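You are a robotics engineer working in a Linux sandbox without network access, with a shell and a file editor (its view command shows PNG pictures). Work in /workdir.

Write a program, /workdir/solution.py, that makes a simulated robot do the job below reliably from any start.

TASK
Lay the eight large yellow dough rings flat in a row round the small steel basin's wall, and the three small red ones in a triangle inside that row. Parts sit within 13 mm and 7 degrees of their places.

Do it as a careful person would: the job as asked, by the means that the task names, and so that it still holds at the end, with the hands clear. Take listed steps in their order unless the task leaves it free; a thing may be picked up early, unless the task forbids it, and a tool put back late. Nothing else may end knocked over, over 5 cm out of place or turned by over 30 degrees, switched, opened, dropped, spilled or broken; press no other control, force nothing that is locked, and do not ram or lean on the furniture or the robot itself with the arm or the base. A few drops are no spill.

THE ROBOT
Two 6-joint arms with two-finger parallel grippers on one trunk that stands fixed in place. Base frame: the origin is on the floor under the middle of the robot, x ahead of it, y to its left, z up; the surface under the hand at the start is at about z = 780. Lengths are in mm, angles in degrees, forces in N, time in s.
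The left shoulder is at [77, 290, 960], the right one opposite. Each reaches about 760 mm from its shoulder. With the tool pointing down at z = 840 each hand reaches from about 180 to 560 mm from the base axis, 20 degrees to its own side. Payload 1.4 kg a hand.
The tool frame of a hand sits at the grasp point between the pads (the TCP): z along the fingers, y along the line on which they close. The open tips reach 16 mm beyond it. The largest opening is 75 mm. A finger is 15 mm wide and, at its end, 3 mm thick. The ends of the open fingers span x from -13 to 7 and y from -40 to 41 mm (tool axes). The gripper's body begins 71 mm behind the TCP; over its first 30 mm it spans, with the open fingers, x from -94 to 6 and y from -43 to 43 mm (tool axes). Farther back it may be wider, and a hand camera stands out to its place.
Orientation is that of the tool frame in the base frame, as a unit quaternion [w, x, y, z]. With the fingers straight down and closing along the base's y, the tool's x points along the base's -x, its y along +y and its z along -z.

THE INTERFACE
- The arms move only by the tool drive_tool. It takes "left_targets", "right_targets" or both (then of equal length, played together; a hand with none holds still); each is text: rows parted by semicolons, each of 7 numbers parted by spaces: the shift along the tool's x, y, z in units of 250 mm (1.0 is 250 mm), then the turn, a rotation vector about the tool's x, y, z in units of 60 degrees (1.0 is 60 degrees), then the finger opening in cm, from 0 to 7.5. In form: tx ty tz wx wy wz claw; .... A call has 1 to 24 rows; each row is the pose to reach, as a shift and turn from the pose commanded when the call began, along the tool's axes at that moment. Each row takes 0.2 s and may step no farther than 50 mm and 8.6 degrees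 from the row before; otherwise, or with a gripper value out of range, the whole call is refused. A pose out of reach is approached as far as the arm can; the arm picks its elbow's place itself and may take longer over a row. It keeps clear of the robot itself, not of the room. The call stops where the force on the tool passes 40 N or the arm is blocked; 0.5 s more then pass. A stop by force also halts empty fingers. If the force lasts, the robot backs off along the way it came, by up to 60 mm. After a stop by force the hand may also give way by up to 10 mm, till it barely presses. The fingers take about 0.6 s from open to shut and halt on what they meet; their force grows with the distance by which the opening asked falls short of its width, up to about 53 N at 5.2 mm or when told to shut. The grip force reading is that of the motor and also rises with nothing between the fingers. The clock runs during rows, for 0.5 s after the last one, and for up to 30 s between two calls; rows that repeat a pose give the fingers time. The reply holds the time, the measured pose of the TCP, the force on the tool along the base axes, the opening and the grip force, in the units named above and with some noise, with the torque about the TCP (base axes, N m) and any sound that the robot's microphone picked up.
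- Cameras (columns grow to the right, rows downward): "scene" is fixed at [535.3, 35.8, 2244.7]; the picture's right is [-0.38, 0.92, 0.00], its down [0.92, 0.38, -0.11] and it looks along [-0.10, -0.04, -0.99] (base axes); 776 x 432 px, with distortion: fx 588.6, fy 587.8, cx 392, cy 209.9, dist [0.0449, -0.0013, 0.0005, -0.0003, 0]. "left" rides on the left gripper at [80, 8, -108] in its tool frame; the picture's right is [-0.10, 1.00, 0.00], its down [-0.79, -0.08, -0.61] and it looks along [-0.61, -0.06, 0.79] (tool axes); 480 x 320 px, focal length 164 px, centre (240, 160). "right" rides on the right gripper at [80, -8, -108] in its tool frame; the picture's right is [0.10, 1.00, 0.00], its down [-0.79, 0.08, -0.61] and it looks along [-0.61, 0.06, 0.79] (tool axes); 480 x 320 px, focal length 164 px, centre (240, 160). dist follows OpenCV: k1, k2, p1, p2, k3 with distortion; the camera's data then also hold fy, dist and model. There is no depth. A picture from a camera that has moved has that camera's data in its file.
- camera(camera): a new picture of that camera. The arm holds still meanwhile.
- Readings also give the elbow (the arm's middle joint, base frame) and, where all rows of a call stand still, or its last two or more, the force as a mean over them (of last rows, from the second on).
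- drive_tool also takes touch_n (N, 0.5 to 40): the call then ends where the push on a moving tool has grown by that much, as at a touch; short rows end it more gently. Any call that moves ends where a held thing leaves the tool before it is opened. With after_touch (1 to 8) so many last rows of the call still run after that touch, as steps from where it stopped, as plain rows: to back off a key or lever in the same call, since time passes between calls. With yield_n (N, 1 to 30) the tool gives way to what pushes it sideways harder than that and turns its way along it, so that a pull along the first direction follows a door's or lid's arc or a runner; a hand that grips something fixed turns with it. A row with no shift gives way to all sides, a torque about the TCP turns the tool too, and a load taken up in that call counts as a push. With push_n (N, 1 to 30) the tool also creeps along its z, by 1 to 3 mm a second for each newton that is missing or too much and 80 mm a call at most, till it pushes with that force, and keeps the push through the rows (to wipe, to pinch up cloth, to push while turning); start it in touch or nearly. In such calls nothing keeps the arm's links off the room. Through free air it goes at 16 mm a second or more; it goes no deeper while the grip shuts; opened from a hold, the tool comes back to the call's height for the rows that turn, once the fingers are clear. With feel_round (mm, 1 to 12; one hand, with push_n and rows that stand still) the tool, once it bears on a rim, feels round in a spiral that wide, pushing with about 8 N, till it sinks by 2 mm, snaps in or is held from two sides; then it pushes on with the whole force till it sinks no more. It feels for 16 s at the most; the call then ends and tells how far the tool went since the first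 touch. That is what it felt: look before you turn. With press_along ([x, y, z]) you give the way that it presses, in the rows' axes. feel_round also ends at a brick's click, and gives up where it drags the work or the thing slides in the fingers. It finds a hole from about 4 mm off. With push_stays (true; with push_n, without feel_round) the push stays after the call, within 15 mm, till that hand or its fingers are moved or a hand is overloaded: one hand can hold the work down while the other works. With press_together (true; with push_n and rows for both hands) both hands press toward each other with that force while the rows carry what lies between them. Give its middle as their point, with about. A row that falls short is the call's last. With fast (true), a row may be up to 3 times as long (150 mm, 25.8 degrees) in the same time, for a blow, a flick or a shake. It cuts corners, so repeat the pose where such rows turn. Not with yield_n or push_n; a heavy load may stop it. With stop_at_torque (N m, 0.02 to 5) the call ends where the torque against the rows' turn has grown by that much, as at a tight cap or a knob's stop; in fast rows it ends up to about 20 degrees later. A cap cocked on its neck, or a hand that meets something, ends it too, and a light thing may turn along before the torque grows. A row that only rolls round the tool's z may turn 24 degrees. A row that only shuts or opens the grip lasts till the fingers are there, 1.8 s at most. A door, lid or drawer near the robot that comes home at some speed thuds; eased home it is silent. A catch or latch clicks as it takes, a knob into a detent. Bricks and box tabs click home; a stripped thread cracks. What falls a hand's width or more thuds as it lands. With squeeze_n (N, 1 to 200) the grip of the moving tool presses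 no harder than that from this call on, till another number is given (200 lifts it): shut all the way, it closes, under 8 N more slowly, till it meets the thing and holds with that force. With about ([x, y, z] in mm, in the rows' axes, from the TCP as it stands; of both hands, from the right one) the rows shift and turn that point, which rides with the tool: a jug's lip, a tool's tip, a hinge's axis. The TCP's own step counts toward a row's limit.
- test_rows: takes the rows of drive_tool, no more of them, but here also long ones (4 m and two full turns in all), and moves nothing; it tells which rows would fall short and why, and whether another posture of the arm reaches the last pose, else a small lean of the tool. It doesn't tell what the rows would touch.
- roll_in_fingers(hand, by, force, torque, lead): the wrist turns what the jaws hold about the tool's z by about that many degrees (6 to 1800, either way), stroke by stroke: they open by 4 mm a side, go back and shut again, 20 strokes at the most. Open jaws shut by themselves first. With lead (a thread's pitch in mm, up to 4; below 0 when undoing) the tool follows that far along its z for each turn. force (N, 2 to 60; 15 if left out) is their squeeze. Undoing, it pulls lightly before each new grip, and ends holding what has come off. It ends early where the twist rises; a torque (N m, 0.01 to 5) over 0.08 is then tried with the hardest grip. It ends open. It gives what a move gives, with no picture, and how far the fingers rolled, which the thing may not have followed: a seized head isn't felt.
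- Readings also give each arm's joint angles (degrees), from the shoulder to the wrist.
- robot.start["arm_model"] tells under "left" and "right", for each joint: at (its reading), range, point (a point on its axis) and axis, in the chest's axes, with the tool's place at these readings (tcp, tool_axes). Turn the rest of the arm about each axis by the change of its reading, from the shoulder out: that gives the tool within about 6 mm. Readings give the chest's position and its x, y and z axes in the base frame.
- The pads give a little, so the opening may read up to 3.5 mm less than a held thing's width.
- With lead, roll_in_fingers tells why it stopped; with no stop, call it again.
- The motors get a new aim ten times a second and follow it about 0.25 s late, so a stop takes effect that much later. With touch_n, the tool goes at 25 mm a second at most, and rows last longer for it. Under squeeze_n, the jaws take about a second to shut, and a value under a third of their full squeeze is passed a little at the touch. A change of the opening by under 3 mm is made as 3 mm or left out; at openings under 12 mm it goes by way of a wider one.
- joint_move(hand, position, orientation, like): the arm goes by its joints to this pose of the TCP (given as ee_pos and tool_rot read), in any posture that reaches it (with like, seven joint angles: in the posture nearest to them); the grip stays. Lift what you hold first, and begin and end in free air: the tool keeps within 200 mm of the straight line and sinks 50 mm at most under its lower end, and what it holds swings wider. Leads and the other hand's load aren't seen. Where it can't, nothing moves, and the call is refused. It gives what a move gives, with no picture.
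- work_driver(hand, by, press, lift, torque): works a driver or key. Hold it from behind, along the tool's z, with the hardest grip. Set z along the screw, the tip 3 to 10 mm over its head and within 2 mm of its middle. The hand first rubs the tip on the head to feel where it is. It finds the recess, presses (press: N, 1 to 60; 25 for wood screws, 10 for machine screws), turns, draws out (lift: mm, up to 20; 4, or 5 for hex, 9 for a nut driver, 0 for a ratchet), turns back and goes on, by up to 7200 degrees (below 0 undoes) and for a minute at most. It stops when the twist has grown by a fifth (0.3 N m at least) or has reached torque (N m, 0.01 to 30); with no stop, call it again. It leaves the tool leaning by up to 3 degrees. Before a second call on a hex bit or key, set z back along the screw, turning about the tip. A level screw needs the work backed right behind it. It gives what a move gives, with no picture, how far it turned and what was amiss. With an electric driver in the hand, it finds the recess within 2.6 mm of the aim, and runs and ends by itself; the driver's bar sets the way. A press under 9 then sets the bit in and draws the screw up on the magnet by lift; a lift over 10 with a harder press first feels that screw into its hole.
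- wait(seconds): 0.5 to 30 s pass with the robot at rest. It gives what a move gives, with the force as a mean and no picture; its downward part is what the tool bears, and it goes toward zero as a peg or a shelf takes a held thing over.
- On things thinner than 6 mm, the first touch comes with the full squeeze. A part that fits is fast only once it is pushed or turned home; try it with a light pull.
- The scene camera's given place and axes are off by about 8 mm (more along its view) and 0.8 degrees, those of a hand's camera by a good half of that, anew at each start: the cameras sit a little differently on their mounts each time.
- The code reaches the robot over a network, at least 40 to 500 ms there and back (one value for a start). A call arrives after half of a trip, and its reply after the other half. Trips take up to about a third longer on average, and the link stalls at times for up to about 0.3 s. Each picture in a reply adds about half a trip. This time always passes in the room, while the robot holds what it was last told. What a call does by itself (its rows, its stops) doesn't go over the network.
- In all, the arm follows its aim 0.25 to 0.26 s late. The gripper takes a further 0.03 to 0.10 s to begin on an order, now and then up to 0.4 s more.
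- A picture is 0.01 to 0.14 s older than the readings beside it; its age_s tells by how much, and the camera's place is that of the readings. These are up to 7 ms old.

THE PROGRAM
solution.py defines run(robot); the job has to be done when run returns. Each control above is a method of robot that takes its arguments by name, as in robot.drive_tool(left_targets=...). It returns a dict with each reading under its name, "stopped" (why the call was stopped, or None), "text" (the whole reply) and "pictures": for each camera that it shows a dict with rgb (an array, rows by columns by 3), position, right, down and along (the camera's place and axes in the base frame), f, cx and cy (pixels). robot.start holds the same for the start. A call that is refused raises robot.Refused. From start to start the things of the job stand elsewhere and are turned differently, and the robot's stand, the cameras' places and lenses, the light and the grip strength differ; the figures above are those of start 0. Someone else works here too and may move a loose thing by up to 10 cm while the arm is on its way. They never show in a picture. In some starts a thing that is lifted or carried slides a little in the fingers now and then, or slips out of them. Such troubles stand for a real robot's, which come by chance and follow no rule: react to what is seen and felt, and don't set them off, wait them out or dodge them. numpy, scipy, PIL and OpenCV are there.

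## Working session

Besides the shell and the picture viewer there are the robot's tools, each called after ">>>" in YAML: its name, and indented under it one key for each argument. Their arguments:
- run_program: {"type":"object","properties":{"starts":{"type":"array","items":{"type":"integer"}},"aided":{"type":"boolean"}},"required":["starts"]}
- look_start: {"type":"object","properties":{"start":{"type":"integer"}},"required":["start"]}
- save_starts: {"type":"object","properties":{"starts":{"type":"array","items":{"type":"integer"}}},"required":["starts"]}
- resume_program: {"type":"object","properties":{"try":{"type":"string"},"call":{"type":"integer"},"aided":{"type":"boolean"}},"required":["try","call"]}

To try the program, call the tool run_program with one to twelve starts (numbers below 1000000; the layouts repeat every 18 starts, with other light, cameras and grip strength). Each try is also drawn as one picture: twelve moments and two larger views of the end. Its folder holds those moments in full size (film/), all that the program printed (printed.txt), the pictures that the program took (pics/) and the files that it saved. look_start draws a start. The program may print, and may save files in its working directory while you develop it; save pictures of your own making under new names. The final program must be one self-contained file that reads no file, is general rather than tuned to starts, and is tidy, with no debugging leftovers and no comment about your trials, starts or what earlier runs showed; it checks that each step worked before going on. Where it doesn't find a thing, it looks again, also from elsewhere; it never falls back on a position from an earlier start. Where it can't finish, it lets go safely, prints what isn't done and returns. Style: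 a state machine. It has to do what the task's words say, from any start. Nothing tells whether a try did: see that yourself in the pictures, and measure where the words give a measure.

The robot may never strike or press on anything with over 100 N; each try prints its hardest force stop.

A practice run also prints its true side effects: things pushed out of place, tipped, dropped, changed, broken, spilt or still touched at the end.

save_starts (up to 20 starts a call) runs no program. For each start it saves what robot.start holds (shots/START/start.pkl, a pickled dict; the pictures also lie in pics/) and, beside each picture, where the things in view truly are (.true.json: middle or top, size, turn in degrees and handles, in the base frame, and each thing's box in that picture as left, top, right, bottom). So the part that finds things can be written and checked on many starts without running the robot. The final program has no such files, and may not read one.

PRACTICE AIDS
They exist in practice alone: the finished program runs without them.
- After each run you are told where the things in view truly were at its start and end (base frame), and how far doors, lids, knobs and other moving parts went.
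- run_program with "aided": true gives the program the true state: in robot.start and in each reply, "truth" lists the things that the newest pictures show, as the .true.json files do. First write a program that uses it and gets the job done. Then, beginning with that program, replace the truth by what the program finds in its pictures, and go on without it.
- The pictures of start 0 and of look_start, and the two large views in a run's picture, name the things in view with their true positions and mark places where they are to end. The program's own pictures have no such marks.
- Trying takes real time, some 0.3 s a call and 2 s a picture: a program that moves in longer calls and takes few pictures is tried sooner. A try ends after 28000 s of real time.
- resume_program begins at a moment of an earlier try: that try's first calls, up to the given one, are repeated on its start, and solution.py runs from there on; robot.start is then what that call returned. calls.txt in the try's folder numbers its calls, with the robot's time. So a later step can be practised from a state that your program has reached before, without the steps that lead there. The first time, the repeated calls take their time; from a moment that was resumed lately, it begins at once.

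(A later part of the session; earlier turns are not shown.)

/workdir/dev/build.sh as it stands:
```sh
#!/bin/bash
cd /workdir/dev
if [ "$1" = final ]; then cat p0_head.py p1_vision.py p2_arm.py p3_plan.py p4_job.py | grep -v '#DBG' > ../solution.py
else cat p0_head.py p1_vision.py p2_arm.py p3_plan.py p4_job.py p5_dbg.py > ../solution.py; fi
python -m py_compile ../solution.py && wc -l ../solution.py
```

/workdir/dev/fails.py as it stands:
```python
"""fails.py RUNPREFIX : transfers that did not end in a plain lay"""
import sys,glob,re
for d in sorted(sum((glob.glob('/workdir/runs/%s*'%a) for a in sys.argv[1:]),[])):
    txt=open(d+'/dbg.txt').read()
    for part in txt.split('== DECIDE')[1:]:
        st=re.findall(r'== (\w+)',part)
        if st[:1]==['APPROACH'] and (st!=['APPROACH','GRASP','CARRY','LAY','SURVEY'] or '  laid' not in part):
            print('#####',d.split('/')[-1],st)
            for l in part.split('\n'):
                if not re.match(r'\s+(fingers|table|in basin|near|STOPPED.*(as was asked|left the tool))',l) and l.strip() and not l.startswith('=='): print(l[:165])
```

```bash
cd /workdir/dev; sed -n 105,139p ../runs/056_start1026/dbg.txt | cut -c1-200; python3 t_rise2.py 056_start1026 183 199 | cut -c1-330; python3 fails.py 056 | cut -c1-170 | head -120
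```

```text
  held [-1.  -0.1 12.4] [16.   3.6] -> d [ 1.   0.3 -1.4] [2.1 0. ] q 0.72 sq 1.1 w 50.6 exp tilt 11 
  rim [-0.8  0.6 -1.2] q 0.52
  target [-0.5 -0.5  0. ] gap 1.3
  STOPPED drive_tool stopped in row 3 (right hand): the force on the tool changed by as much as was asked; the 
    stop at 20.3
  STOPPED drive_tool stopped in row 3 (right hand): the force on the tool changed by as much as was asked; the 
    stop at -4.0
  laid [-0.5 -0.8 -4. ] bend 14
    fingers 57.4 -> 57.4 / 0.0
== SURVEY t=348 call=162
  table [ 521.9 -117.5] 11 placed 2 phase {'yellow': 0, 'red': 0} 
   in basin r74.5/a-48 r70.1/a0
== DECIDE t=357 call=166
  transfer right yellow [445.8  97.2 797. ] tilt 0 -> [575.  -64.5 789. ]  cost 7.2 slant 20 wrist [-12.1 -20.7 111. ] tries 0
== APPROACH t=357 call=166
    fingers 69.4 -> 69.5 / 0.0
  hover d [-4.5  3.7 -0.3] tilt 5 dir 172 q 0.87 guess tilt 0 dir 0 
== GRASP t=378 call=172
  low 26 miss [-1.8 -1.3 -0.9] d [0.6 0.2 0.6] tilt 4 dir 164 q 0.87 guess tilt 0 dir 0 
  low 13 miss [-0.3 -1.5 -0.5] d [ 0.1 -0.3  0.3] tilt 4 dir 160 q 0.91 guess tilt 0 dir 0 
  STOPPED drive_tool stopped in row 8 (right hand): the force on the tool changed by as much as was asked; the 
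    stop at 1.6
  down [ 0.8 -1.7 -1.4] True bend 33
    fingers 55.9 -> 55.4 / 0.2
    fingers 53.3 -> 52.7 / 0.3
    fingers 50.6 -> 49.9 / 1.0
  held [-1.   0.  12.1] [20.  0.] -> d [ 0.3 -0.4 -0.4] [-5.6 -2.9] q 0.87 sq 0.9 w 49.9 exp tilt 0 
== CARRY t=391 call=183
  drop wrist [ -11.2   22.  -106.8] closing vs radial -45 back vs inward 45 ring tilt 6 clear wall 3.8 rings 4.0
  held [-1.   0.  12.1] [20.  0.] -> d [ 3.6 -0.3 -0.4] [37.7 -2.7] q 0.78 sq 0.9 w 49.9 exp tilt 5 
  rim [ 3.2 -1.3 -1.2] q 0.50
  near [ 1.5  3.4 -0.2] q0.8
  target [-0.5  0.5  0. ] gap 1.3
== LAY t=410 call=189
  low 26 miss [-1.4 -2.1 -3.7]
183 right 5 w 4.99 mot [  58.    58.6   45.8   62.1  111.1 -110.4] aim-mot [ 0.  -3.2  0.7 -0.2 -0.1  0. ] pos [441.3, 125.0, 890.0] F [1.5, 1.7, -1.5] None []
184 right 24 w 4.99 mot [ 43.2  58.7  34.4  69.9  96.  -31.1] aim-mot [-0.3 -3.1  2.  -0.6 -1.2  1.4] pos [470.9, 31.1, 906.3] F [4.1, 3.4, -0.2] None []
185 right 24 w 4.99 mot [22.3 61.8 34.4 67.4 77.5 56. ] aim-mot [-0.1 -0.   2.1 -1.1 -1.3  2.2] pos [535.7, -27.8, 891.6] F [-6.5, -2.9, -0.9] None []
186 right 16 w 4.99 mot [ 14.7  64.3  36.1  65.8  68.3 106.9] aim-mot [-0.4  0.7  0.3 -1.3 -1.2  0.8] pos [588.2, -57.7, 885.4] F [-5.7, -0.3, -0.8] None []
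187 right 5 w 4.99 mot [ 14.4  66.2  37.8  66.   68.1 106.9] aim-mot [-0.2  1.   0.7 -1.5 -1.1  0.8] pos [579.9, -62.0, 858.4] F [0.4, -0.3, 0.9] None []
188 camera
189 right 5 w 4.99 mot [ 14.2  67.5  40.1  62.2  68.1 106.4] aim-mot [-0.4  1.1  1.2 -1.9 -1.2 -0.9] pos [582.9, -63.4, 836.8] F [0.2, 1.0, 0.3] None []
190 camera
191 right 5 w 4.99 mot [ 14.9  69.   41.3  59.6  68.2 106.4] aim-mot [ 0.6  0.7  2.8 -3.1 -1.2  1.1] pos [581.5, -57.3, 818.5] F [-0.8, 0.0, 0.8] None []
192 camera
193 right 3 w 4.99 mot [ 14.9  69.1  41.9  59.2  68.1 106.4] aim-mot [ 0.6  1.2  1.  -1.3 -0.9  0.9] pos [580.1, -57.4, 815.0] F [-1.7, -0.6, 0.8] None []
194 right 9 w 4.99 mot [ 14.8  69.3  42.2  58.5  68.2 106.4] aim-mot [ 0.6  1.9  2.7 -4.1 -1.3  1. ] pos [581.1, -58.0, 812.1] F [-1.8, 0.0, 0.5] stopped in row 6 (right hand): the force on the tool changed by as much as was asked; the commanded pose now lies on the row's line, as far along as the tool got []
195 right 3 w 4.99 mot [ 14.7  69.4  42.4  58.2  68.1 106.4] aim-mot [ 0.1  1.6  0.6 -0.8 -0.8  0.8] pos [581.7, -58.3, 810.9] F [0.1, -1.0, 3.7] None []
196 right 6 w 4.99 mot [ 14.7  69.1  42.6  58.2  68.2 106.4] aim-mot [ 0.1  2.5  1.5 -3.1 -1.3  1. ] pos [581.6, -58.7, 812.4] F [-0.5, -0.6, 1.7] stopped in row 3 (right hand): the force on the tool changed by as much as was asked; the commanded pose now lies on the row's line, as far along as the tool got []
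197 right 1 w 5.74 mot [ 14.7  69.1  42.5  58.3  68.1 106.4] aim-mot [ 0.  -0.1  0.1 -0.1  0.1  0. ] pos [581.5, -58.8, 812.6] F [1.0, 0.3, 2.1] None []
198 right 6 w 5.74 mot [ 14.6  66.4  30.3  71.5  68.2 106.2] aim-mot [ 0.1 -1.3  2.5 -1.9  0.1  0.2] pos [583.6, -59.0, 891.0] F [0.8, -0.1, 1.4] None []
[[ 14.7  66.7  41.2  59.6  68.2 106.4]
 [ 14.7  66.   39.8  61.8  68.2 106.4]
 [ 14.7  65.1  35.7  66.7  68.2 106.4]
 [ 14.7  65.1  32.9  69.6  68.2 106.4]
 [ 14.7  65.1  32.9  69.6  68.2 106.4]
 [ 14.7  65.1  32.9  69.6  68.2 106.4]]
##### 056_start1017 ['APPROACH', 'SURVEY']
 t=415 call=223
  transfer right yellow [453.4  75.8 797. ] tilt 0 -> [567.4 -82.3 789. ]  cost 6.0 slant 15 wrist [ -5.8 -12.2 108.8] tries 1
  hover NONE guess tilt 0 dir 0 
right seen 4 rim None pairs 3 tips [2, 2] mount [-1.2 -0.9  6.1] offsets [ 0.7 -0.   0.5 -0.   1.7 -2.6] [-2.3 16.9  0.1]
  hover NONE guess tilt 0 dir 0 
##### 056_start1017 ['APPROACH', 'GRASP', 'SURVEY']
 t=943 call=502
  transfer right yellow [556.   46.9 797. ] tilt 0 -> [ 439.4 -135.4  789. ]  cost 11.9 slant 35 wrist [-14.1 -31.1 111.3] tries 0
  hover d [ 0.8  0.4 -2.2] tilt 16 dir 64 q 0.95 guess tilt 0 dir 0 
  transfer right yellow [556.   46.9 803.1] tilt 16 -> [ 439.4 -135.4  789. ]  cost 21.5 slant -45 wrist [-31.4  -4.3   2.4] tries 1
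  hover d [ 4.7  2.  -2.5] tilt 1 dir -51 q 0.87 guess tilt 16 dir 64 
  transfer right yellow [556.   46.9 797. ] tilt 0 -> [ 439.4 -135.4  789. ]  cost 14.9 slant 40 wrist [-16.1 -35.8 111.8] tries 1
  hover d [-5.9 -4.  -1.2] tilt 1 dir -84 q 0.89 guess tilt 0 dir 0 
  low 26 miss [-0.1  1.6 -0.6] d [-0.6 -0.1 -0.6] tilt 0 dir -80 q 0.83 guess tilt 0 dir 0 
  low 13 miss [-0.9  0.1  0.9] d [0.1 0.1 1. ] tilt 0 dir -96 q 0.88 guess tilt 0 dir 0 
    stop at 9.9
    stop at 9.8
  down [ 6.3 -1.3 -7.6] True bend 24
##### 056_start1026 ['APPROACH', 'GRASP', 'CARRY', 'LAY', 'RECOVER', 'SURVEY']
 t=357 call=166
  transfer right yellow [445.8  97.2 797. ] tilt 0 -> [575.  -64.5 789. ]  cost 7.2 slant 20 wrist [-12.1 -20.7 111. ] tries 0
  hover d [-4.5  3.7 -0.3] tilt 5 dir 172 q 0.87 guess tilt 0 dir 0 
  low 26 miss [-1.8 -1.3 -0.9] d [0.6 0.2 0.6] tilt 4 dir 164 q 0.87 guess tilt 0 dir 0 
  low 13 miss [-0.3 -1.5 -0.5] d [ 0.1 -0.3  0.3] tilt 4 dir 160 q 0.91 guess tilt 0 dir 0 
    stop at 1.6
  down [ 0.8 -1.7 -1.4] True bend 33
  held [-1.   0.  12.1] [20.  0.] -> d [ 0.3 -0.4 -0.4] [-5.6 -2.9] q 0.87 sq 0.9 w 49.9 exp tilt 0 
  drop wrist [ -11.2   22.  -106.8] closing vs radial -45 back vs inward 45 ring tilt 6 clear wall 3.8 rings 4.0
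  held [-1.   0.  12.1] [20.  0.] -> d [ 3.6 -0.3 -0.4] [37.7 -2.7] q 0.78 sq 0.9 w 49.9 exp tilt 5 
  rim [ 3.2 -1.3 -1.2] q 0.50
  target [-0.5  0.5  0. ] gap 1.3
  low 26 miss [-1.4 -2.1 -3.7]
  held [-1.   0.  12.1] [20.  0.] -> d [ 0.5 -0.2 -0.3] [-3.7 -1. ] q 0.86 sq 1.4 w 49.9 exp tilt 5 
  rim [-0.4 -1.  -1.3] q 0.53
  target [-0.5  0.5  0. ] gap 1.3
  low 13 miss [-0.9 -1.7 -0.9]
  held [-1.   0.  12.1] [20.  0.] -> d [ 0.4 -0.3 -0.4] [-2.9 -5.1] q 0.92 sq 0.8 w 49.9 exp tilt 5 
  rim [-0.3 -0.8 -0.6] q 0.54
  target [-0.5  0.5  0. ] gap 1.3
    stop at 6.2
    stop at 6.4
  laid [-1.3 -1.7  6.4] bend 22
##### 056_start1026 ['APPROACH', 'GRASP', 'SURVEY']
 t=897 call=446
  transfer left yellow [338.4 285.9 793.1] tilt 22 -> [356. 100. 797.] RELAY cost 11.5 slant 10 wrist [-11.   -1.6 -12.2] tries 0
  hover d [-0.3  2.  -0.9] tilt 20 dir 149 q 0.80 guess tilt 22 dir 174 
  transfer left yellow [338.4 285.9 792.6] tilt 20 -> [356. 100. 797.]  cost 0.3 slant 5 wrist [-10.7 -14.2  -8.3] tries 1
  hover d [-0.2 -0.4  1.3] tilt 19 dir 154 q 0.70 guess tilt 20 dir 149 
  low 26 miss [0.7 1.6 1.1] d [-0.7  0.4  0.7] tilt 18 dir 155 q 0.55 guess tilt 19 dir 154 
  low 13 miss [ 1.7 -0.7  0.5] d [ 0.  -0.   0.1] tilt 21 dir 144 q 0.53 guess tilt 19 dir 154 
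    stop at 7.5
    stop at 7.4
  down [-1.  -1.4 -7.2] True bend 46
##### 056_start1035 ['APPROACH', 'GRASP', 'SURVEY']
 t=650 call=326
  transfer left yellow [540.4 297.9 797. ] tilt 0 -> [452.  28. 797.] RELAY cost 12.1 slant 5 wrist [  2.8  -1.9 105.9] tries 0
  hover d [ 1.3  4.7 -2.7] tilt 3 dir 137 q 0.91 guess tilt 0 dir 0 
  low 26 miss [-1.3 -1.5 -1.5] NONE guess tilt 0 dir 0 
  low 13 miss [ 1.4 -1.8 -1.6] NONE guess tilt 0 dir 0 
##### 056_start1035 ['APPROACH', 'GRASP', 'SURVEY']
 t=998 call=504
  transfer right yellow [551.   13.5 797. ] tilt 0 -> [ 435.  -168.9  789. ]  cost 12.4 slant 35 wrist [-13.7 -30.4 111.3] tries 0
  hover d [-1.1  0.7  1.2] tilt 16 dir 79 q 0.88 guess tilt 0 dir 0 
  transfer right yellow [551.   13.5 802.9] tilt 16 -> [ 435.  -168.9  789. ]  cost 18.3 slant -45 wrist [-31.1   7.5  18.9] tries 1
  hover d [ 2.3  0.4 -1. ] tilt 1 dir -33 q 0.87 guess tilt 16 dir 79 
  transfer right yellow [551.   13.5 797. ] tilt 0 -> [ 435.  -168.9  789. ]  cost 13.9 slant 40 wrist [-15.5 -35.3 111.5] tries 1
  hover d [-4.1 -3.4 -0.5] tilt 1 dir -37 q 0.84 guess tilt 0 dir 0 
  low 26 miss [1.9 0.6 0.7] d [-0.3 -0.5 -1.6] tilt 1 dir -25 q 0.81 guess tilt 0 dir 0 
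  low 13 miss [0.7 1.7 0.7] d [ 0.1 -0.  -0.8] tilt 1 dir -23 q 0.84 guess tilt 0 dir 0 
    stop at 8.2
    stop at 8.2
  down [ 6.3  1.1 -5.5] True bend 24
```

```bash
cd /workdir/dev; ./build.sh final; cp ../solution.py final_b.py; diff final_a.py final_b.py; awk 'length>120' final_b.py; grep -n "dbg\|DBG\|pickle\|open(\"" final_b.py; python3 -m pyflakes final_b.py 2>&1 | head
```

```text
1845 ../solution.py
500,501c500,502
< ELBOW, ROLL = 2, 5
< TRAVEL_Z = 842.0                              # fingertips and rings pass over the basin from here up
---
> SHOULDER, ELBOW, ROLL = 1, 2, 5
> TRAVEL_Z = 842.0                              # fingertips and rings hover over the basin from here up
> CRUISE_Z = 862.0                              # and pass over it from here up, for a moving arm may sag
590a592,596
>     def bend(self, joints):
>         """How far the elbow is from straight."""
>         _, upper, fore, *_ = self.gearing @ joints + self.zero
>         return fore - upper
> 
607c613
<         """Joints that ease the tool from one pose to another, straight in height and radius."""
---
>         """Joints that ease the tool from one pose to another, straight in height and radius as far as it reaches."""
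616,617c622,623
<         exact = self.inverse(places, self.forward(plain)[1])
<         return np.where((self.margins(exact) > 0).all(1)[:, None], exact, plain)
---
>         least_bend = min(self.bend(first), self.bend(last), 35.0)
>         return np.clip(self.inverse(places, self.forward(plain)[1], least_bend), *self.limits)
745c751,758
<     def follow(self, goals, stride=46.0):
---
>     def lifted(self, path):
>         """A path with the shoulder raised wherever the fingertips or their ring are below cruising height."""
>         positions, rotations = self.kinematics.forward(path + self.offsets)
>         lowest = positions[:, 2] + self.shift[2] - [self.overhang(rotation) for rotation in rotations]
>         lever = np.maximum(apart(positions, self.kinematics.base) - self.kinematics.shoulder.imag, 150)
>         return path - np.outer(np.degrees(np.maximum(CRUISE_Z - lowest, 0) / lever), np.eye(6)[SHOULDER])
> 
>     def follow(self, goals, stride=46.0, cruising=False):
750a764,765
>             if cruising:
>                 path = self.lifted(np.array(path))
760c775
<         """Go to a pose at travelling height, from another such pose or from the parking place."""
---
>         """Go up to cruising height, over to a pose and down to it; from the parking place, swing round first."""
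762,764c777,783
<         goals = [self.tucked(self.azimuth(goal)), goal] if self.parked else [goal]
<         self.parked = False
<         self.follow(goals)
---
>         if self.parked:
>             self.parked = False
>             self.follow([self.tucked(self.azimuth(goal)), goal], cruising=True)
>         else:
>             self.follow(self.lifted(self.joints[None]))
>             self.follow([goal], cruising=True)
>         self.follow([goal])
801c820,823
<         """Go straight up to travelling height; at the end of its reach, the hand leans outward for that."""
---
>         """Go straight up to travelling height.
> 
>         Near the end of its reach the hand leans outward for that, so far that the shoulder turns upward all the way.
>         """
805,806c827,829
<             goal = self.solve(at_height(position, max(position[2], TRAVEL_Z + self.overhang(leant))), leant)
<             if self.kinematics.margins(goal)[ELBOW] > 12:
---
>             lift = max(TRAVEL_Z + self.overhang(leant) - position[2], 0)
>             goal = self.solve(position + lift * UP, leant)
>             if self.kinematics.margins(goal)[ELBOW] > 12 and (self.joints - goal)[SHOULDER] > 0.03 * lift - 0.1:
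python3.13: No module named pyflakes
```

>>> run_program:
  starts: [1056,1052,1053,1044,1045,1046,1047,1049,1050,1051,1054,1058]

```text
start 1056: the program ran to its end; ended at 1732 s after 768 calls; force stops 0; side effects: none; picture: runs/057_start1056/film.png
truly, at the start (base frame, mm): small steel basin middle [577.0, -163.0, 799.0], turned -91.0 degrees; large yellow dough ring middle [468.0, 343.0, 797.0], turned -69.0 degrees; large yellow dough ring middle [473.0, 224.0, 797.0], turned -136.0 degrees; large yellow dough ring middle [486.0, 142.0, 797.0], turned 99.0 degrees; large yellow dough ring middle [458.0, 38.0, 797.0], turned -157.0 degrees; large yellow dough ring middle [594.0, 313.0, 797.0], turned -155.0 degrees; large yellow dough ring middle [563.0, 222.0, 797.0], turned -165.0 degrees; large yellow dough ring middle [581.0, 130.0, 797.0], turned 119.0 degrees; large yellow dough ring middle [549.0, 26.0, 797.0], turned 62.0 degrees; small red dough ring middle [468.0, -379.0, 797.0], turned 4.0 degrees; small red dough ring middle [522.0, -527.0, 797.0], turned 15.0 degrees; small red dough ring middle [549.0, -396.0, 797.0], turned -6.0 degrees; bottle cap middle [560.0, 592.0, 1028.0], turned -90.0 degrees; green water bottle middle [560.0, 592.0, 907.0], turned -90.0 degrees; wide pastry board middle [517.0, 179.0, 786.0], turned -90.0 degrees; narrow pastry board middle [512.0, -460.0, 786.0], turned -87.0 degrees
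truly, at the end (base frame, mm): small steel basin middle [579.0, -161.0, 799.0], turned -93.0 degrees; large yellow dough ring middle [633.0, -110.0, 789.0], turned 89.0 degrees; large yellow dough ring middle [654.0, -161.0, 789.0], turned -52.0 degrees; large yellow dough ring middle [578.0, -237.0, 789.0], turned -20.0 degrees; large yellow dough ring middle [631.0, -216.0, 789.0], turned 165.0 degrees; large yellow dough ring middle [582.0, -89.0, 789.0], turned -74.0 degrees; large yellow dough ring middle [526.0, -213.0, 789.0], turned 93.0 degrees; large yellow dough ring middle [506.0, -162.0, 789.0], turned 45.0 degrees; large yellow dough ring middle [526.0, -108.0, 789.0], turned 145.0 degrees; small red dough ring middle [603.0, -162.0, 789.0], turned -8.0 degrees; small red dough ring middle [567.0, -138.0, 789.0], turned -139.0 degrees; small red dough ring middle [567.0, -183.0, 789.0], turned -54.0 degrees; bottle cap middle [560.0, 592.0, 1028.0], turned -90.0 degrees; green water bottle middle [560.0, 592.0, 907.0], turned -90.0 degrees
truly, parts that move: hanging ring turns from -1 (shut) to 100 (open) degrees: -0.4 at the start, -0.4 to -0.4 on the way, -0.4 at the end; kitchen scale tare button slides from 0 (shut) to 2 (open) mm: -0 at the start, -0 to -0 on the way, -0 at the end
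All rings lie in their places.

start 1052: the program ran to its end; ended at 1358 s after 658 calls; force stops 0; side effects: none; picture: runs/057_start1052/film.png
truly, at the start (base frame, mm): small steel basin middle [565.0, -131.0, 799.0], turned -88.0 degrees; large yellow dough ring middle [387.0, 348.0, 797.0], turned 178.0 degrees; large yellow dough ring middle [397.0, 245.0, 797.0], turned 164.0 degrees; large yellow dough ring middle [417.0, 147.0, 797.0], turned -65.0 degrees; large yellow dough ring middle [407.0, 54.0, 797.0], turned 14.0 degrees; large yellow dough ring middle [548.0, 350.0, 796.0], turned -90.0 degrees; large yellow dough ring middle [545.0, 251.0, 797.0], turned 0.0 degrees; large yellow dough ring middle [552.0, 140.0, 797.0], turned 14.0 degrees; large yellow dough ring middle [520.0, 43.0, 797.0], turned -74.0 degrees; small red dough ring middle [407.0, -335.0, 797.0], turned 137.0 degrees; small red dough ring middle [451.0, -397.0, 797.0], turned 81.0 degrees; small red dough ring middle [467.0, -552.0, 794.0], turned 120.0 degrees; bottle cap middle [510.0, 592.0, 1028.0], turned -90.0 degrees; green water bottle middle [510.0, 592.0, 907.0], turned -90.0 degrees; wide pastry board middle [470.0, 199.0, 786.0], turned -87.0 degrees
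truly, at the end (base frame, mm): small steel basin middle [566.0, -132.0, 799.0], turned -88.0 degrees; large yellow dough ring middle [563.0, -208.0, 789.0], turned -10.0 degrees; large yellow dough ring middle [562.0, -58.0, 789.0], turned -83.0 degrees; large yellow dough ring middle [613.0, -184.0, 789.0], turned -173.0 degrees; large yellow dough ring middle [642.0, -133.0, 789.0], turned 4.0 degrees; large yellow dough ring middle [490.0, -131.0, 789.0], turned -97.0 degrees; large yellow dough ring middle [511.0, -185.0, 789.0], turned 88.0 degrees; large yellow dough ring middle [510.0, -81.0, 789.0], turned 14.0 degrees; large yellow dough ring middle [619.0, -85.0, 789.0], turned 38.0 degrees; small red dough ring middle [553.0, -154.0, 789.0], turned 167.0 degrees; small red dough ring middle [591.0, -130.0, 789.0], turned 80.0 degrees; small red dough ring middle [553.0, -111.0, 789.0], turned 103.0 degrees; green water bottle middle [510.0, 592.0, 907.0], turned -90.0 degrees; narrow pastry board middle [452.0, -433.0, 786.0], turned -81.0 degrees
truly, parts that move: kitchen scale tare button slides from 0 (shut) to 2 (open) mm: -0 at the start, -0 to -0 on the way, -0 at the end; hanging ring turns from -1 (shut) to 100 (open) degrees: -0.4 at the start, -0.4 to -0.4 on the way, -0.4 at the end
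All rings lie in their places.

start 1053: the program ran to its end; ended at 1551 s after 723 calls; force stops 0; side effects: none; picture: runs/057_start1053/film.png
truly, at the start (base frame, mm): small steel basin middle [552.0, -143.0, 799.0], turned -89.0 degrees; large yellow dough ring middle [463.0, 355.0, 797.0], turned -160.0 degrees; large yellow dough ring middle [464.0, 231.0, 797.0], turned -137.0 degrees; large yellow dough ring middle [465.0, 147.0, 797.0], turned -164.0 degrees; large yellow dough ring middle [474.0, 34.0, 797.0], turned 93.0 degrees; large yellow dough ring middle [553.0, 315.0, 797.0], turned 90.0 degrees; large yellow dough ring middle [554.0, 227.0, 797.0], turned -166.0 degrees; large yellow dough ring middle [552.0, 141.0, 797.0], turned -14.0 degrees; large yellow dough ring middle [561.0, 30.0, 797.0], turned 168.0 degrees; small red dough ring middle [539.0, -323.0, 797.0], turned 155.0 degrees; small red dough ring middle [539.0, -396.0, 797.0], turned -74.0 degrees; small red dough ring middle [446.0, -516.0, 797.0], turned -39.0 degrees; green water bottle middle [560.0, 592.0, 907.0], turned -90.0 degrees; narrow pastry board middle [514.0, -425.0, 786.0], turned -117.0 degrees; wide pastry board middle [507.0, 186.0, 786.0], turned -91.0 degrees
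truly, at the end (base frame, mm): small steel basin middle [519.0, -155.0, 799.0], turned -90.0 degrees; large yellow dough ring middle [520.0, -231.0, 789.0], turned 38.0 degrees; large yellow dough ring middle [573.0, -103.0, 789.0], turned -73.0 degrees; large yellow dough ring middle [573.0, -209.0, 789.0], turned -56.0 degrees; large yellow dough ring middle [596.0, -153.0, 789.0], turned 91.0 degrees; large yellow dough ring middle [470.0, -213.0, 789.0], turned 61.0 degrees; large yellow dough ring middle [514.0, -82.0, 789.0], turned 42.0 degrees; large yellow dough ring middle [461.0, -105.0, 789.0], turned 83.0 degrees; large yellow dough ring middle [443.0, -159.0, 789.0], turned 65.0 degrees; small red dough ring middle [507.0, -177.0, 789.0], turned -68.0 degrees; small red dough ring middle [545.0, -154.0, 789.0], turned -76.0 degrees; small red dough ring middle [510.0, -131.0, 789.0], turned -153.0 degrees
truly, parts that move: kitchen scale tare button slides from 0 (shut) to 2 (open) mm: -0 at the start, -0 to -0 on the way, -0 at the end; hanging ring turns from -1 (shut) to 100 (open) degrees: -0.4 at the start, -0.4 to -0.4 on the way, -0.4 at the end
All rings lie in their places.

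start 1044: the program ran to its end; ended at 1019 s after 561 calls; force stops 0; side effects: none; picture: runs/057_start1044/film.png
truly, at the start (base frame, mm): small steel basin middle [547.0, -106.0, 799.0], turned -87.0 degrees; large yellow dough ring middle [404.0, 393.0, 797.0], turned 47.0 degrees; large yellow dough ring middle [343.0, 293.0, 794.0], turned 155.0 degrees; large yellow dough ring middle [331.0, 205.0, 794.0], turned 128.0 degrees; large yellow dough ring middle [371.0, 97.0, 797.0], turned 178.0 degrees; large yellow dough ring middle [487.0, 358.0, 797.0], turned 84.0 degrees; large yellow dough ring middle [507.0, 264.0, 797.0], turned -55.0 degrees; large yellow dough ring middle [466.0, 185.0, 797.0], turned -21.0 degrees; large yellow dough ring middle [452.0, 103.0, 797.0], turned -82.0 degrees; small red dough ring middle [390.0, -306.0, 797.0], turned -104.0 degrees; small red dough ring middle [430.0, -397.0, 797.0], turned -13.0 degrees; small red dough ring middle [349.0, -483.0, 797.0], turned -48.0 degrees; wide pastry board middle [426.0, 235.0, 786.0], turned -98.0 degrees; narrow pastry board middle [397.0, -422.0, 786.0], turned -98.0 degrees
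truly, at the end (base frame, mm): small steel basin middle [519.0, -114.0, 799.0], turned -88.0 degrees; large yellow dough ring middle [468.0, -171.0, 789.0], turned 151.0 degrees; large yellow dough ring middle [443.0, -115.0, 789.0], turned 58.0 degrees; large yellow dough ring middle [572.0, -167.0, 789.0], turned -57.0 degrees; large yellow dough ring middle [593.0, -111.0, 789.0], turned 180.0 degrees; large yellow dough ring middle [518.0, -190.0, 789.0], turned -60.0 degrees; large yellow dough ring middle [464.0, -64.0, 789.0], turned -50.0 degrees; large yellow dough ring middle [516.0, -37.0, 789.0], turned -50.0 degrees; large yellow dough ring middle [573.0, -60.0, 789.0], turned -108.0 degrees; small red dough ring middle [506.0, -136.0, 789.0], turned -74.0 degrees; small red dough ring middle [546.0, -115.0, 789.0], turned -14.0 degrees; small red dough ring middle [509.0, -91.0, 789.0], turned -112.0 degrees; narrow pastry board middle [397.0, -422.0, 786.0], turned -98.0 degrees; green water bottle middle [460.0, 642.0, 907.0], turned -90.0 degrees
truly, parts that move: kitchen scale tare button slides from 0 (shut) to 2 (open) mm: -0 at the start, -0 to -0 on the way, -0 at the end; hanging ring turns from -1 (shut) to 100 (open) degrees: -0.4 at the start, -0.4 to -0.4 on the way, -0.4 at the end
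All rings lie in their places.

start 1045: the program ran to its end; ended at 1193 s after 638 calls; force stops 0; side effects: none; picture: runs/057_start1045/film.png
truly, at the start (base frame, mm): small steel basin middle [638.0, -56.0, 799.0], turned -88.0 degrees; large yellow dough ring middle [479.0, 403.0, 797.0], turned -171.0 degrees; large yellow dough ring middle [476.0, 320.0, 797.0], turned -136.0 degrees; large yellow dough ring middle [479.0, 235.0, 797.0], turned -163.0 degrees; large yellow dough ring middle [436.0, 90.0, 792.0], turned -100.0 degrees; large yellow dough ring middle [572.0, 440.0, 797.0], turned -93.0 degrees; large yellow dough ring middle [566.0, 318.0, 797.0], turned -165.0 degrees; large yellow dough ring middle [566.0, 231.0, 797.0], turned -13.0 degrees; large yellow dough ring middle [564.0, 148.0, 797.0], turned -74.0 degrees; small red dough ring middle [479.0, -324.0, 793.0], turned 20.0 degrees; small red dough ring middle [562.0, -362.0, 797.0], turned 174.0 degrees; small red dough ring middle [560.0, -448.0, 797.0], turned -63.0 degrees; narrow pastry board middle [534.0, -348.0, 786.0], turned -87.0 degrees; bottle cap middle [560.0, 692.0, 1028.0], turned -90.0 degrees; wide pastry board middle [520.0, 275.0, 786.0], turned -90.0 degrees; green water bottle middle [560.0, 692.0, 907.0], turned -90.0 degrees
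truly, at the end (base frame, mm): small steel basin middle [643.0, -55.0, 799.0], turned -88.0 degrees; large yellow dough ring middle [693.0, -107.0, 789.0], turned 152.0 degrees; large yellow dough ring middle [698.0, -3.0, 789.0], turned 134.0 degrees; large yellow dough ring middle [642.0, -131.0, 789.0], turned 164.0 degrees; large yellow dough ring middle [718.0, -52.0, 789.0], turned -20.0 degrees; large yellow dough ring middle [567.0, -55.0, 789.0], turned -116.0 degrees; large yellow dough ring middle [643.0, 19.0, 789.0], turned 104.0 degrees; large yellow dough ring middle [589.0, -108.0, 789.0], turned 25.0 degrees; large yellow dough ring middle [593.0, 0.0, 789.0], turned -80.0 degrees; small red dough ring middle [630.0, -77.0, 789.0], turned 47.0 degrees; small red dough ring middle [668.0, -59.0, 789.0], turned -139.0 degrees; small red dough ring middle [634.0, -33.0, 789.0], turned 127.0 degrees
truly, parts that move: hanging ring turns from -1 (shut) to 100 (open) degrees: -0.4 at the start, -0.4 to -0.4 on the way, -0.4 at the end; kitchen scale tare button slides from 0 (shut) to 2 (open) mm: -0 at the start, -0 to -0 on the way, -0 at the end
All rings lie in their places.

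start 1046: the program ran to its end; ended at 3016 s after 1344 calls; force stops 0; side effects: none; picture: runs/057_start1046/film.png
truly, at the start (base frame, mm): small steel basin middle [559.0, -148.0, 799.0], turned -3.0 degrees; large yellow dough ring middle [383.0, 325.0, 793.0], turned 58.0 degrees; large yellow dough ring middle [430.0, 225.0, 797.0], turned -138.0 degrees; large yellow dough ring middle [429.0, 141.0, 797.0], turned -166.0 degrees; large yellow dough ring middle [422.0, 52.0, 797.0], turned 7.0 degrees; large yellow dough ring middle [516.0, 352.0, 796.0], turned -15.0 degrees; large yellow dough ring middle [562.0, 233.0, 795.0], turned -57.0 degrees; large yellow dough ring middle [516.0, 133.0, 797.0], turned -15.0 degrees; large yellow dough ring middle [518.0, 29.0, 797.0], turned -87.0 degrees; small red dough ring middle [486.0, -545.0, 793.0], turned -68.0 degrees; small red dough ring middle [497.0, -394.0, 797.0], turned 107.0 degrees; small red dough ring middle [466.0, -475.0, 797.0], turned 108.0 degrees; bottle cap middle [510.0, 592.0, 1028.0], turned -90.0 degrees; green water bottle middle [510.0, 592.0, 907.0], turned -90.0 degrees; narrow pastry board middle [471.0, -420.0, 786.0], turned -87.0 degrees; wide pastry board middle [472.0, 179.0, 786.0], turned -93.0 degrees
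truly, at the end (base frame, mm): small steel basin middle [508.0, -168.0, 799.0], turned -2.0 degrees; large yellow dough ring middle [383.0, 325.0, 793.0], turned 58.0 degrees; large yellow dough ring middle [430.0, 226.0, 797.0], turned -138.0 degrees; large yellow dough ring middle [561.0, -118.0, 789.0], turned 162.0 degrees; large yellow dough ring middle [582.0, -167.0, 789.0], turned -12.0 degrees; large yellow dough ring middle [516.0, 353.0, 796.0], turned -15.0 degrees; large yellow dough ring middle [562.0, 233.0, 795.0], turned -57.0 degrees; large yellow dough ring middle [516.0, 133.0, 797.0], turned -15.0 degrees; large yellow dough ring middle [557.0, -215.0, 789.0], turned 177.0 degrees; small red dough ring middle [499.0, -148.0, 789.0], turned -60.0 degrees; small red dough ring middle [496.0, -191.0, 789.0], turned 106.0 degrees; small red dough ring middle [533.0, -170.0, 789.0], turned 109.0 degrees; bottle cap middle [510.0, 592.0, 1028.0], turned -90.0 degrees; green water bottle middle [510.0, 592.0, 907.0], turned -90.0 degrees; narrow pastry board middle [471.0, -420.0, 786.0], turned -87.0 degrees
truly, parts that move: hanging ring turns from -1 (shut) to 100 (open) degrees: -0.4 at the start, -0.4 to -0.4 on the way, -0.4 at the end; kitchen scale tare button slides from 0 (shut) to 2 (open) mm: -0 at the start, -0 to -0 on the way, -0 at the end
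Not done: 5 of the 8 yellow rings are not flat in their places.

start 1047: the program ran to its end; ended at 1286 s after 616 calls; force stops 0; side effects: none; picture: runs/057_start1047/film.png
truly, at the start (base frame, mm): small steel basin middle [439.0, -159.0, 799.0], turned -89.0 degrees; large yellow dough ring middle [362.0, 355.0, 797.0], turned -178.0 degrees; large yellow dough ring middle [305.0, 276.0, 796.0], turned 58.0 degrees; large yellow dough ring middle [383.0, 193.0, 797.0], turned 6.0 degrees; large yellow dough ring middle [287.0, 93.0, 797.0], turned 15.0 degrees; large yellow dough ring middle [463.0, 362.0, 797.0], turned -67.0 degrees; large yellow dough ring middle [465.0, 274.0, 797.0], turned 156.0 degrees; large yellow dough ring middle [462.0, 175.0, 797.0], turned 65.0 degrees; large yellow dough ring middle [463.0, 90.0, 793.0], turned 12.0 degrees; small red dough ring middle [342.0, -360.0, 797.0], turned -164.0 degrees; small red dough ring middle [484.0, -385.0, 785.0], turned 150.0 degrees; small red dough ring middle [335.0, -543.0, 797.0], turned -168.0 degrees; bottle cap middle [410.0, 592.0, 1028.0], turned -90.0 degrees; green water bottle middle [410.0, 592.0, 907.0], turned -90.0 degrees; wide pastry board middle [385.0, 223.0, 786.0], turned -98.0 degrees; narrow pastry board middle [351.0, -428.0, 786.0], turned -84.0 degrees
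truly, at the end (base frame, mm): small steel basin middle [440.0, -156.0, 799.0], turned -92.0 degrees; large yellow dough ring middle [493.0, -103.0, 789.0], turned 109.0 degrees; large yellow dough ring middle [366.0, -156.0, 789.0], turned -106.0 degrees; large yellow dough ring middle [490.0, -211.0, 789.0], turned 32.0 degrees; large yellow dough ring middle [516.0, -159.0, 789.0], turned -13.0 degrees; large yellow dough ring middle [438.0, -233.0, 789.0], turned -65.0 degrees; large yellow dough ring middle [440.0, -81.0, 789.0], turned 60.0 degrees; large yellow dough ring middle [389.0, -213.0, 789.0], turned -163.0 degrees; large yellow dough ring middle [385.0, -103.0, 789.0], turned -8.0 degrees; small red dough ring middle [467.0, -154.0, 789.0], turned -111.0 degrees; small red dough ring middle [428.0, -179.0, 789.0], turned -29.0 degrees; small red dough ring middle [427.0, -135.0, 789.0], turned 133.0 degrees; green water bottle middle [410.0, 592.0, 907.0], turned -90.0 degrees; narrow pastry board middle [351.0, -428.0, 786.0], turned -84.0 degrees
truly, parts that move: hanging ring turns from -1 (shut) to 100 (open) degrees: -0.4 at the start, -0.4 to -0.4 on the way, -0.4 at the end; kitchen scale tare button slides from 0 (shut) to 2 (open) mm: -0 at the start, -0 to -0 on the way, -0 at the end
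All rings lie in their places.

start 1049: the program ran to its end; ended at 1124 s after 560 calls; force stops 0; side effects: none; picture: runs/057_start1049/film.png
truly, at the start (base frame, mm): small steel basin middle [455.0, -66.0, 799.0], turned -87.0 degrees; large yellow dough ring middle [394.0, 383.0, 797.0], turned -168.0 degrees; large yellow dough ring middle [395.0, 299.0, 797.0], turned -133.0 degrees; large yellow dough ring middle [402.0, 215.0, 797.0], turned -160.0 degrees; large yellow dough ring middle [391.0, 114.0, 797.0], turned 30.0 degrees; large yellow dough ring middle [477.0, 389.0, 797.0], turned 94.0 degrees; large yellow dough ring middle [485.0, 302.0, 797.0], turned -162.0 degrees; large yellow dough ring middle [489.0, 215.0, 797.0], turned -10.0 degrees; large yellow dough ring middle [517.0, 127.0, 797.0], turned 8.0 degrees; small red dough ring middle [421.0, -357.0, 797.0], turned 94.0 degrees; small red dough ring middle [410.0, -463.0, 797.0], turned -58.0 degrees; small red dough ring middle [352.0, -506.0, 797.0], turned -42.0 degrees; wide pastry board middle [441.0, 257.0, 786.0], turned -87.0 degrees; narrow pastry board middle [425.0, -409.0, 786.0], turned -114.0 degrees
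truly, at the end (base frame, mm): small steel basin middle [453.0, -66.0, 799.0], turned -85.0 degrees; large yellow dough ring middle [455.0, -143.0, 789.0], turned 68.0 degrees; large yellow dough ring middle [505.0, -13.0, 789.0], turned -164.0 degrees; large yellow dough ring middle [399.0, -14.0, 789.0], turned -154.0 degrees; large yellow dough ring middle [529.0, -70.0, 789.0], turned 31.0 degrees; large yellow dough ring middle [453.0, 10.0, 789.0], turned 53.0 degrees; large yellow dough ring middle [509.0, -119.0, 789.0], turned -87.0 degrees; large yellow dough ring middle [406.0, -120.0, 789.0], turned 15.0 degrees; large yellow dough ring middle [379.0, -70.0, 789.0], turned -142.0 degrees; small red dough ring middle [439.0, -89.0, 789.0], turned -167.0 degrees; small red dough ring middle [479.0, -66.0, 789.0], turned -141.0 degrees; small red dough ring middle [441.0, -44.0, 789.0], turned -104.0 degrees; narrow pastry board middle [425.0, -409.0, 786.0], turned -114.0 degrees
truly, parts that move: hanging ring turns from -1 (shut) to 100 (open) degrees: -0.4 at the start, -0.4 to -0.4 on the way, -0.4 at the end; kitchen scale tare button slides from 0 (shut) to 2 (open) mm: -0 at the start, -0 to -0 on the way, -0 at the end
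All rings lie in their places.

start 1050: the program ran to its end; ended at 975 s after 492 calls; force stops 0; side effects: none; picture: runs/057_start1050/film.png
truly, at the start (base frame, mm): small steel basin middle [376.0, -44.0, 799.0], turned -95.0 degrees; large yellow dough ring middle [258.0, 451.0, 797.0], turned -152.0 degrees; large yellow dough ring middle [269.0, 334.0, 797.0], turned -134.0 degrees; large yellow dough ring middle [273.0, 250.0, 797.0], turned -162.0 degrees; large yellow dough ring middle [224.0, 156.0, 794.0], turned 0.0 degrees; large yellow dough ring middle [405.0, 421.0, 793.0], turned -43.0 degrees; large yellow dough ring middle [359.0, 334.0, 797.0], turned -163.0 degrees; large yellow dough ring middle [361.0, 248.0, 797.0], turned -11.0 degrees; large yellow dough ring middle [405.0, 170.0, 795.0], turned 15.0 degrees; small red dough ring middle [352.0, -257.0, 791.0], turned 153.0 degrees; small red dough ring middle [278.0, -259.0, 797.0], turned 71.0 degrees; small red dough ring middle [304.0, -422.0, 797.0], turned 49.0 degrees; wide pastry board middle [314.0, 291.0, 786.0], turned -89.0 degrees; narrow pastry board middle [288.0, -323.0, 786.0], turned -95.0 degrees; dough scrap middle [676.0, 83.0, 794.0]; striped board middle [622.0, 359.0, 788.0], turned -73.0 degrees
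truly, at the end (base frame, mm): small steel basin middle [372.0, -44.0, 799.0], turned -95.0 degrees; large yellow dough ring middle [321.0, -101.0, 789.0], turned 71.0 degrees; large yellow dough ring middle [446.0, -41.0, 789.0], turned 89.0 degrees; large yellow dough ring middle [424.0, 12.0, 789.0], turned 115.0 degrees; large yellow dough ring middle [296.0, -51.0, 789.0], turned 13.0 degrees; large yellow dough ring middle [313.0, 2.0, 789.0], turned -18.0 degrees; large yellow dough ring middle [372.0, -116.0, 789.0], turned -127.0 degrees; large yellow dough ring middle [363.0, 32.0, 789.0], turned -45.0 degrees; large yellow dough ring middle [428.0, -96.0, 789.0], turned -43.0 degrees; small red dough ring middle [360.0, -19.0, 789.0], turned 95.0 degrees; small red dough ring middle [401.0, -44.0, 789.0], turned 47.0 degrees; small red dough ring middle [359.0, -65.0, 789.0], turned 138.0 degrees; bottle cap middle [360.0, 692.0, 1028.0], turned -90.0 degrees; green water bottle middle [360.0, 692.0, 907.0], turned -90.0 degrees; narrow pastry board middle [288.0, -324.0, 786.0], turned -95.0 degrees; wide pastry board middle [314.0, 291.0, 786.0], turned -89.0 degrees
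truly, parts that move: hanging ring turns from -1 (shut) to 100 (open) degrees: -0.4 at the start, -0.4 to -0.4 on the way, -0.4 at the end; kitchen scale tare button slides from 0 (shut) to 2 (open) mm: -0 at the start, -0 to -0 on the way, -0 at the end
All rings lie in their places.

start 1051: the program ran to its end; ended at 950 s after 489 calls; force stops 0; side effects: none; picture: runs/057_start1051/film.png
truly, at the start (base frame, mm): small steel basin middle [466.0, -108.0, 799.0], turned -93.0 degrees; large yellow dough ring middle [328.0, 400.0, 797.0], turned -62.0 degrees; large yellow dough ring middle [311.0, 316.0, 797.0], turned -175.0 degrees; large yellow dough ring middle [273.0, 215.0, 793.0], turned -140.0 degrees; large yellow dough ring middle [321.0, 107.0, 797.0], turned -123.0 degrees; large yellow dough ring middle [441.0, 368.0, 797.0], turned 81.0 degrees; large yellow dough ring middle [428.0, 281.0, 797.0], turned -175.0 degrees; large yellow dough ring middle [431.0, 200.0, 797.0], turned 85.0 degrees; large yellow dough ring middle [443.0, 85.0, 793.0], turned -111.0 degrees; small red dough ring middle [296.0, -387.0, 791.0], turned 18.0 degrees; small red dough ring middle [377.0, -307.0, 797.0], turned -79.0 degrees; small red dough ring middle [398.0, -500.0, 792.0], turned -165.0 degrees; wide pastry board middle [375.0, 247.0, 786.0], turned -100.0 degrees; narrow pastry board middle [355.0, -375.0, 786.0], turned -90.0 degrees
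truly, at the end (base frame, mm): small steel basin middle [463.0, -109.0, 799.0], turned -93.0 degrees; large yellow dough ring middle [410.0, -162.0, 789.0], turned -140.0 degrees; large yellow dough ring middle [388.0, -112.0, 789.0], turned 113.0 degrees; large yellow dough ring middle [519.0, -161.0, 789.0], turned 4.0 degrees; large yellow dough ring middle [540.0, -109.0, 789.0], turned 81.0 degrees; large yellow dough ring middle [466.0, -184.0, 789.0], turned 130.0 degrees; large yellow dough ring middle [465.0, -33.0, 789.0], turned 149.0 degrees; large yellow dough ring middle [409.0, -55.0, 789.0], turned 90.0 degrees; large yellow dough ring middle [516.0, -56.0, 789.0], turned -70.0 degrees; small red dough ring middle [451.0, -128.0, 789.0], turned 42.0 degrees; small red dough ring middle [489.0, -110.0, 789.0], turned -72.0 degrees; small red dough ring middle [455.0, -87.0, 789.0], turned 17.0 degrees; bottle cap middle [410.0, 642.0, 1028.0], turned -90.0 degrees; green water bottle middle [410.0, 642.0, 907.0], turned -90.0 degrees; narrow pastry board middle [355.0, -375.0, 786.0], turned -90.0 degrees; wide pastry board middle [377.0, 244.0, 786.0], turned -100.0 degrees
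truly, parts that move: hanging ring turns from -1 (shut) to 100 (open) degrees: -0.4 at the start, -0.4 to -0.4 on the way, -0.4 at the end; kitchen scale tare button slides from 0 (shut) to 2 (open) mm: -0 at the start, -0 to -0 on the way, -0 at the end
All rings lie in their places.

start 1054: the program ran to its end; ended at 1286 s after 611 calls; force stops 0; side effects: none; picture: runs/057_start1054/film.png
truly, at the start (base frame, mm): small steel basin middle [501.0, -150.0, 799.0], turned -90.0 degrees; large yellow dough ring middle [422.0, 306.0, 797.0], turned -169.0 degrees; large yellow dough ring middle [420.0, 222.0, 797.0], turned -134.0 degrees; large yellow dough ring middle [425.0, 137.0, 797.0], turned -162.0 degrees; large yellow dough ring middle [425.0, 49.0, 797.0], turned 12.0 degrees; large yellow dough ring middle [547.0, 355.0, 792.0], turned -33.0 degrees; large yellow dough ring middle [552.0, 269.0, 794.0], turned -60.0 degrees; large yellow dough ring middle [513.0, 136.0, 797.0], turned -11.0 degrees; large yellow dough ring middle [524.0, 29.0, 797.0], turned 64.0 degrees; small red dough ring middle [496.0, -350.0, 797.0], turned -126.0 degrees; small red dough ring middle [430.0, -429.0, 797.0], turned 179.0 degrees; small red dough ring middle [499.0, -518.0, 797.0], turned -89.0 degrees; bottle cap middle [510.0, 592.0, 1028.0], turned -90.0 degrees; green water bottle middle [510.0, 592.0, 907.0], turned -90.0 degrees; wide pastry board middle [466.0, 178.0, 786.0], turned -89.0 degrees; narrow pastry board middle [466.0, -453.0, 786.0], turned -88.0 degrees
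truly, at the end (base frame, mm): small steel basin middle [591.0, -124.0, 799.0], turned -93.0 degrees; large yellow dough ring middle [588.0, -200.0, 789.0], turned 160.0 degrees; large yellow dough ring middle [537.0, -178.0, 789.0], turned -165.0 degrees; large yellow dough ring middle [640.0, -70.0, 789.0], turned 143.0 degrees; large yellow dough ring middle [666.0, -121.0, 789.0], turned 4.0 degrees; large yellow dough ring middle [536.0, -70.0, 789.0], turned -55.0 degrees; large yellow dough ring middle [519.0, -125.0, 789.0], turned 95.0 degrees; large yellow dough ring middle [585.0, -48.0, 789.0], turned -43.0 degrees; large yellow dough ring middle [640.0, -178.0, 789.0], turned 26.0 degrees; small red dough ring middle [578.0, -148.0, 789.0], turned -97.0 degrees; small red dough ring middle [616.0, -123.0, 789.0], turned -135.0 degrees; small red dough ring middle [580.0, -100.0, 789.0], turned 151.0 degrees; green water bottle middle [510.0, 592.0, 907.0], turned -90.0 degrees; narrow pastry board middle [466.0, -453.0, 786.0], turned -87.0 degrees
truly, parts that move: kitchen scale tare button slides from 0 (shut) to 2 (open) mm: -0 at the start, -0 to -0 on the way, -0 at the end; hanging ring turns from -1 (shut) to 100 (open) degrees: -0.4 at the start, -0.4 to -0.4 on the way, -0.4 at the end
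All rings lie in their places.

start 1058: the program ran to its end; ended at 926 s after 488 calls; force stops 0; side effects: none; picture: runs/057_start1058/film.png
truly, at the start (base frame, mm): small steel basin middle [449.0, -52.0, 799.0], turned 88.0 degrees; large yellow dough ring middle [302.0, 459.0, 792.0], turned -30.0 degrees; large yellow dough ring middle [344.0, 331.0, 797.0], turned -135.0 degrees; large yellow dough ring middle [348.0, 246.0, 797.0], turned -162.0 degrees; large yellow dough ring middle [346.0, 158.0, 797.0], turned 11.0 degrees; large yellow dough ring middle [460.0, 453.0, 794.0], turned 79.0 degrees; large yellow dough ring middle [467.0, 330.0, 797.0], turned -36.0 degrees; large yellow dough ring middle [435.0, 244.0, 797.0], turned -12.0 degrees; large yellow dough ring middle [434.0, 161.0, 797.0], turned -73.0 degrees; small red dough ring middle [414.0, -281.0, 797.0], turned -25.0 degrees; small red dough ring middle [303.0, -401.0, 793.0], turned 121.0 degrees; small red dough ring middle [398.0, -455.0, 794.0], turned 40.0 degrees; wide pastry board middle [389.0, 287.0, 786.0], turned -89.0 degrees; narrow pastry board middle [359.0, -380.0, 786.0], turned -99.0 degrees
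truly, at the end (base frame, mm): small steel basin middle [444.0, -55.0, 799.0], turned 90.0 degrees; large yellow dough ring middle [500.0, -103.0, 789.0], turned 125.0 degrees; large yellow dough ring middle [492.0, 4.0, 789.0], turned 149.0 degrees; large yellow dough ring middle [440.0, 21.0, 789.0], turned 169.0 degrees; large yellow dough ring middle [514.0, -52.0, 789.0], turned -36.0 degrees; large yellow dough ring middle [387.0, -8.0, 789.0], turned 50.0 degrees; large yellow dough ring middle [369.0, -62.0, 789.0], turned -179.0 degrees; large yellow dough ring middle [393.0, -109.0, 789.0], turned -24.0 degrees; large yellow dough ring middle [446.0, -131.0, 789.0], turned -108.0 degrees; small red dough ring middle [465.0, -55.0, 789.0], turned -13.0 degrees; small red dough ring middle [432.0, -75.0, 789.0], turned -171.0 degrees; small red dough ring middle [431.0, -34.0, 789.0], turned -175.0 degrees; green water bottle middle [410.0, 692.0, 907.0], turned -90.0 degrees; narrow pastry board middle [359.0, -380.0, 786.0], turned -99.0 degrees; wide pastry board middle [389.0, 287.0, 786.0], turned -89.0 degrees
truly, parts that move: hanging ring turns from -1 (shut) to 100 (open) degrees: -0.4 at the start, -0.4 to -0.4 on the way, -0.4 at the end; kitchen scale tare button slides from 0 (shut) to 2 (open) mm: -0 at the start, -0 to -0 on the way, -0 at the end
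All rings lie in their places.
```

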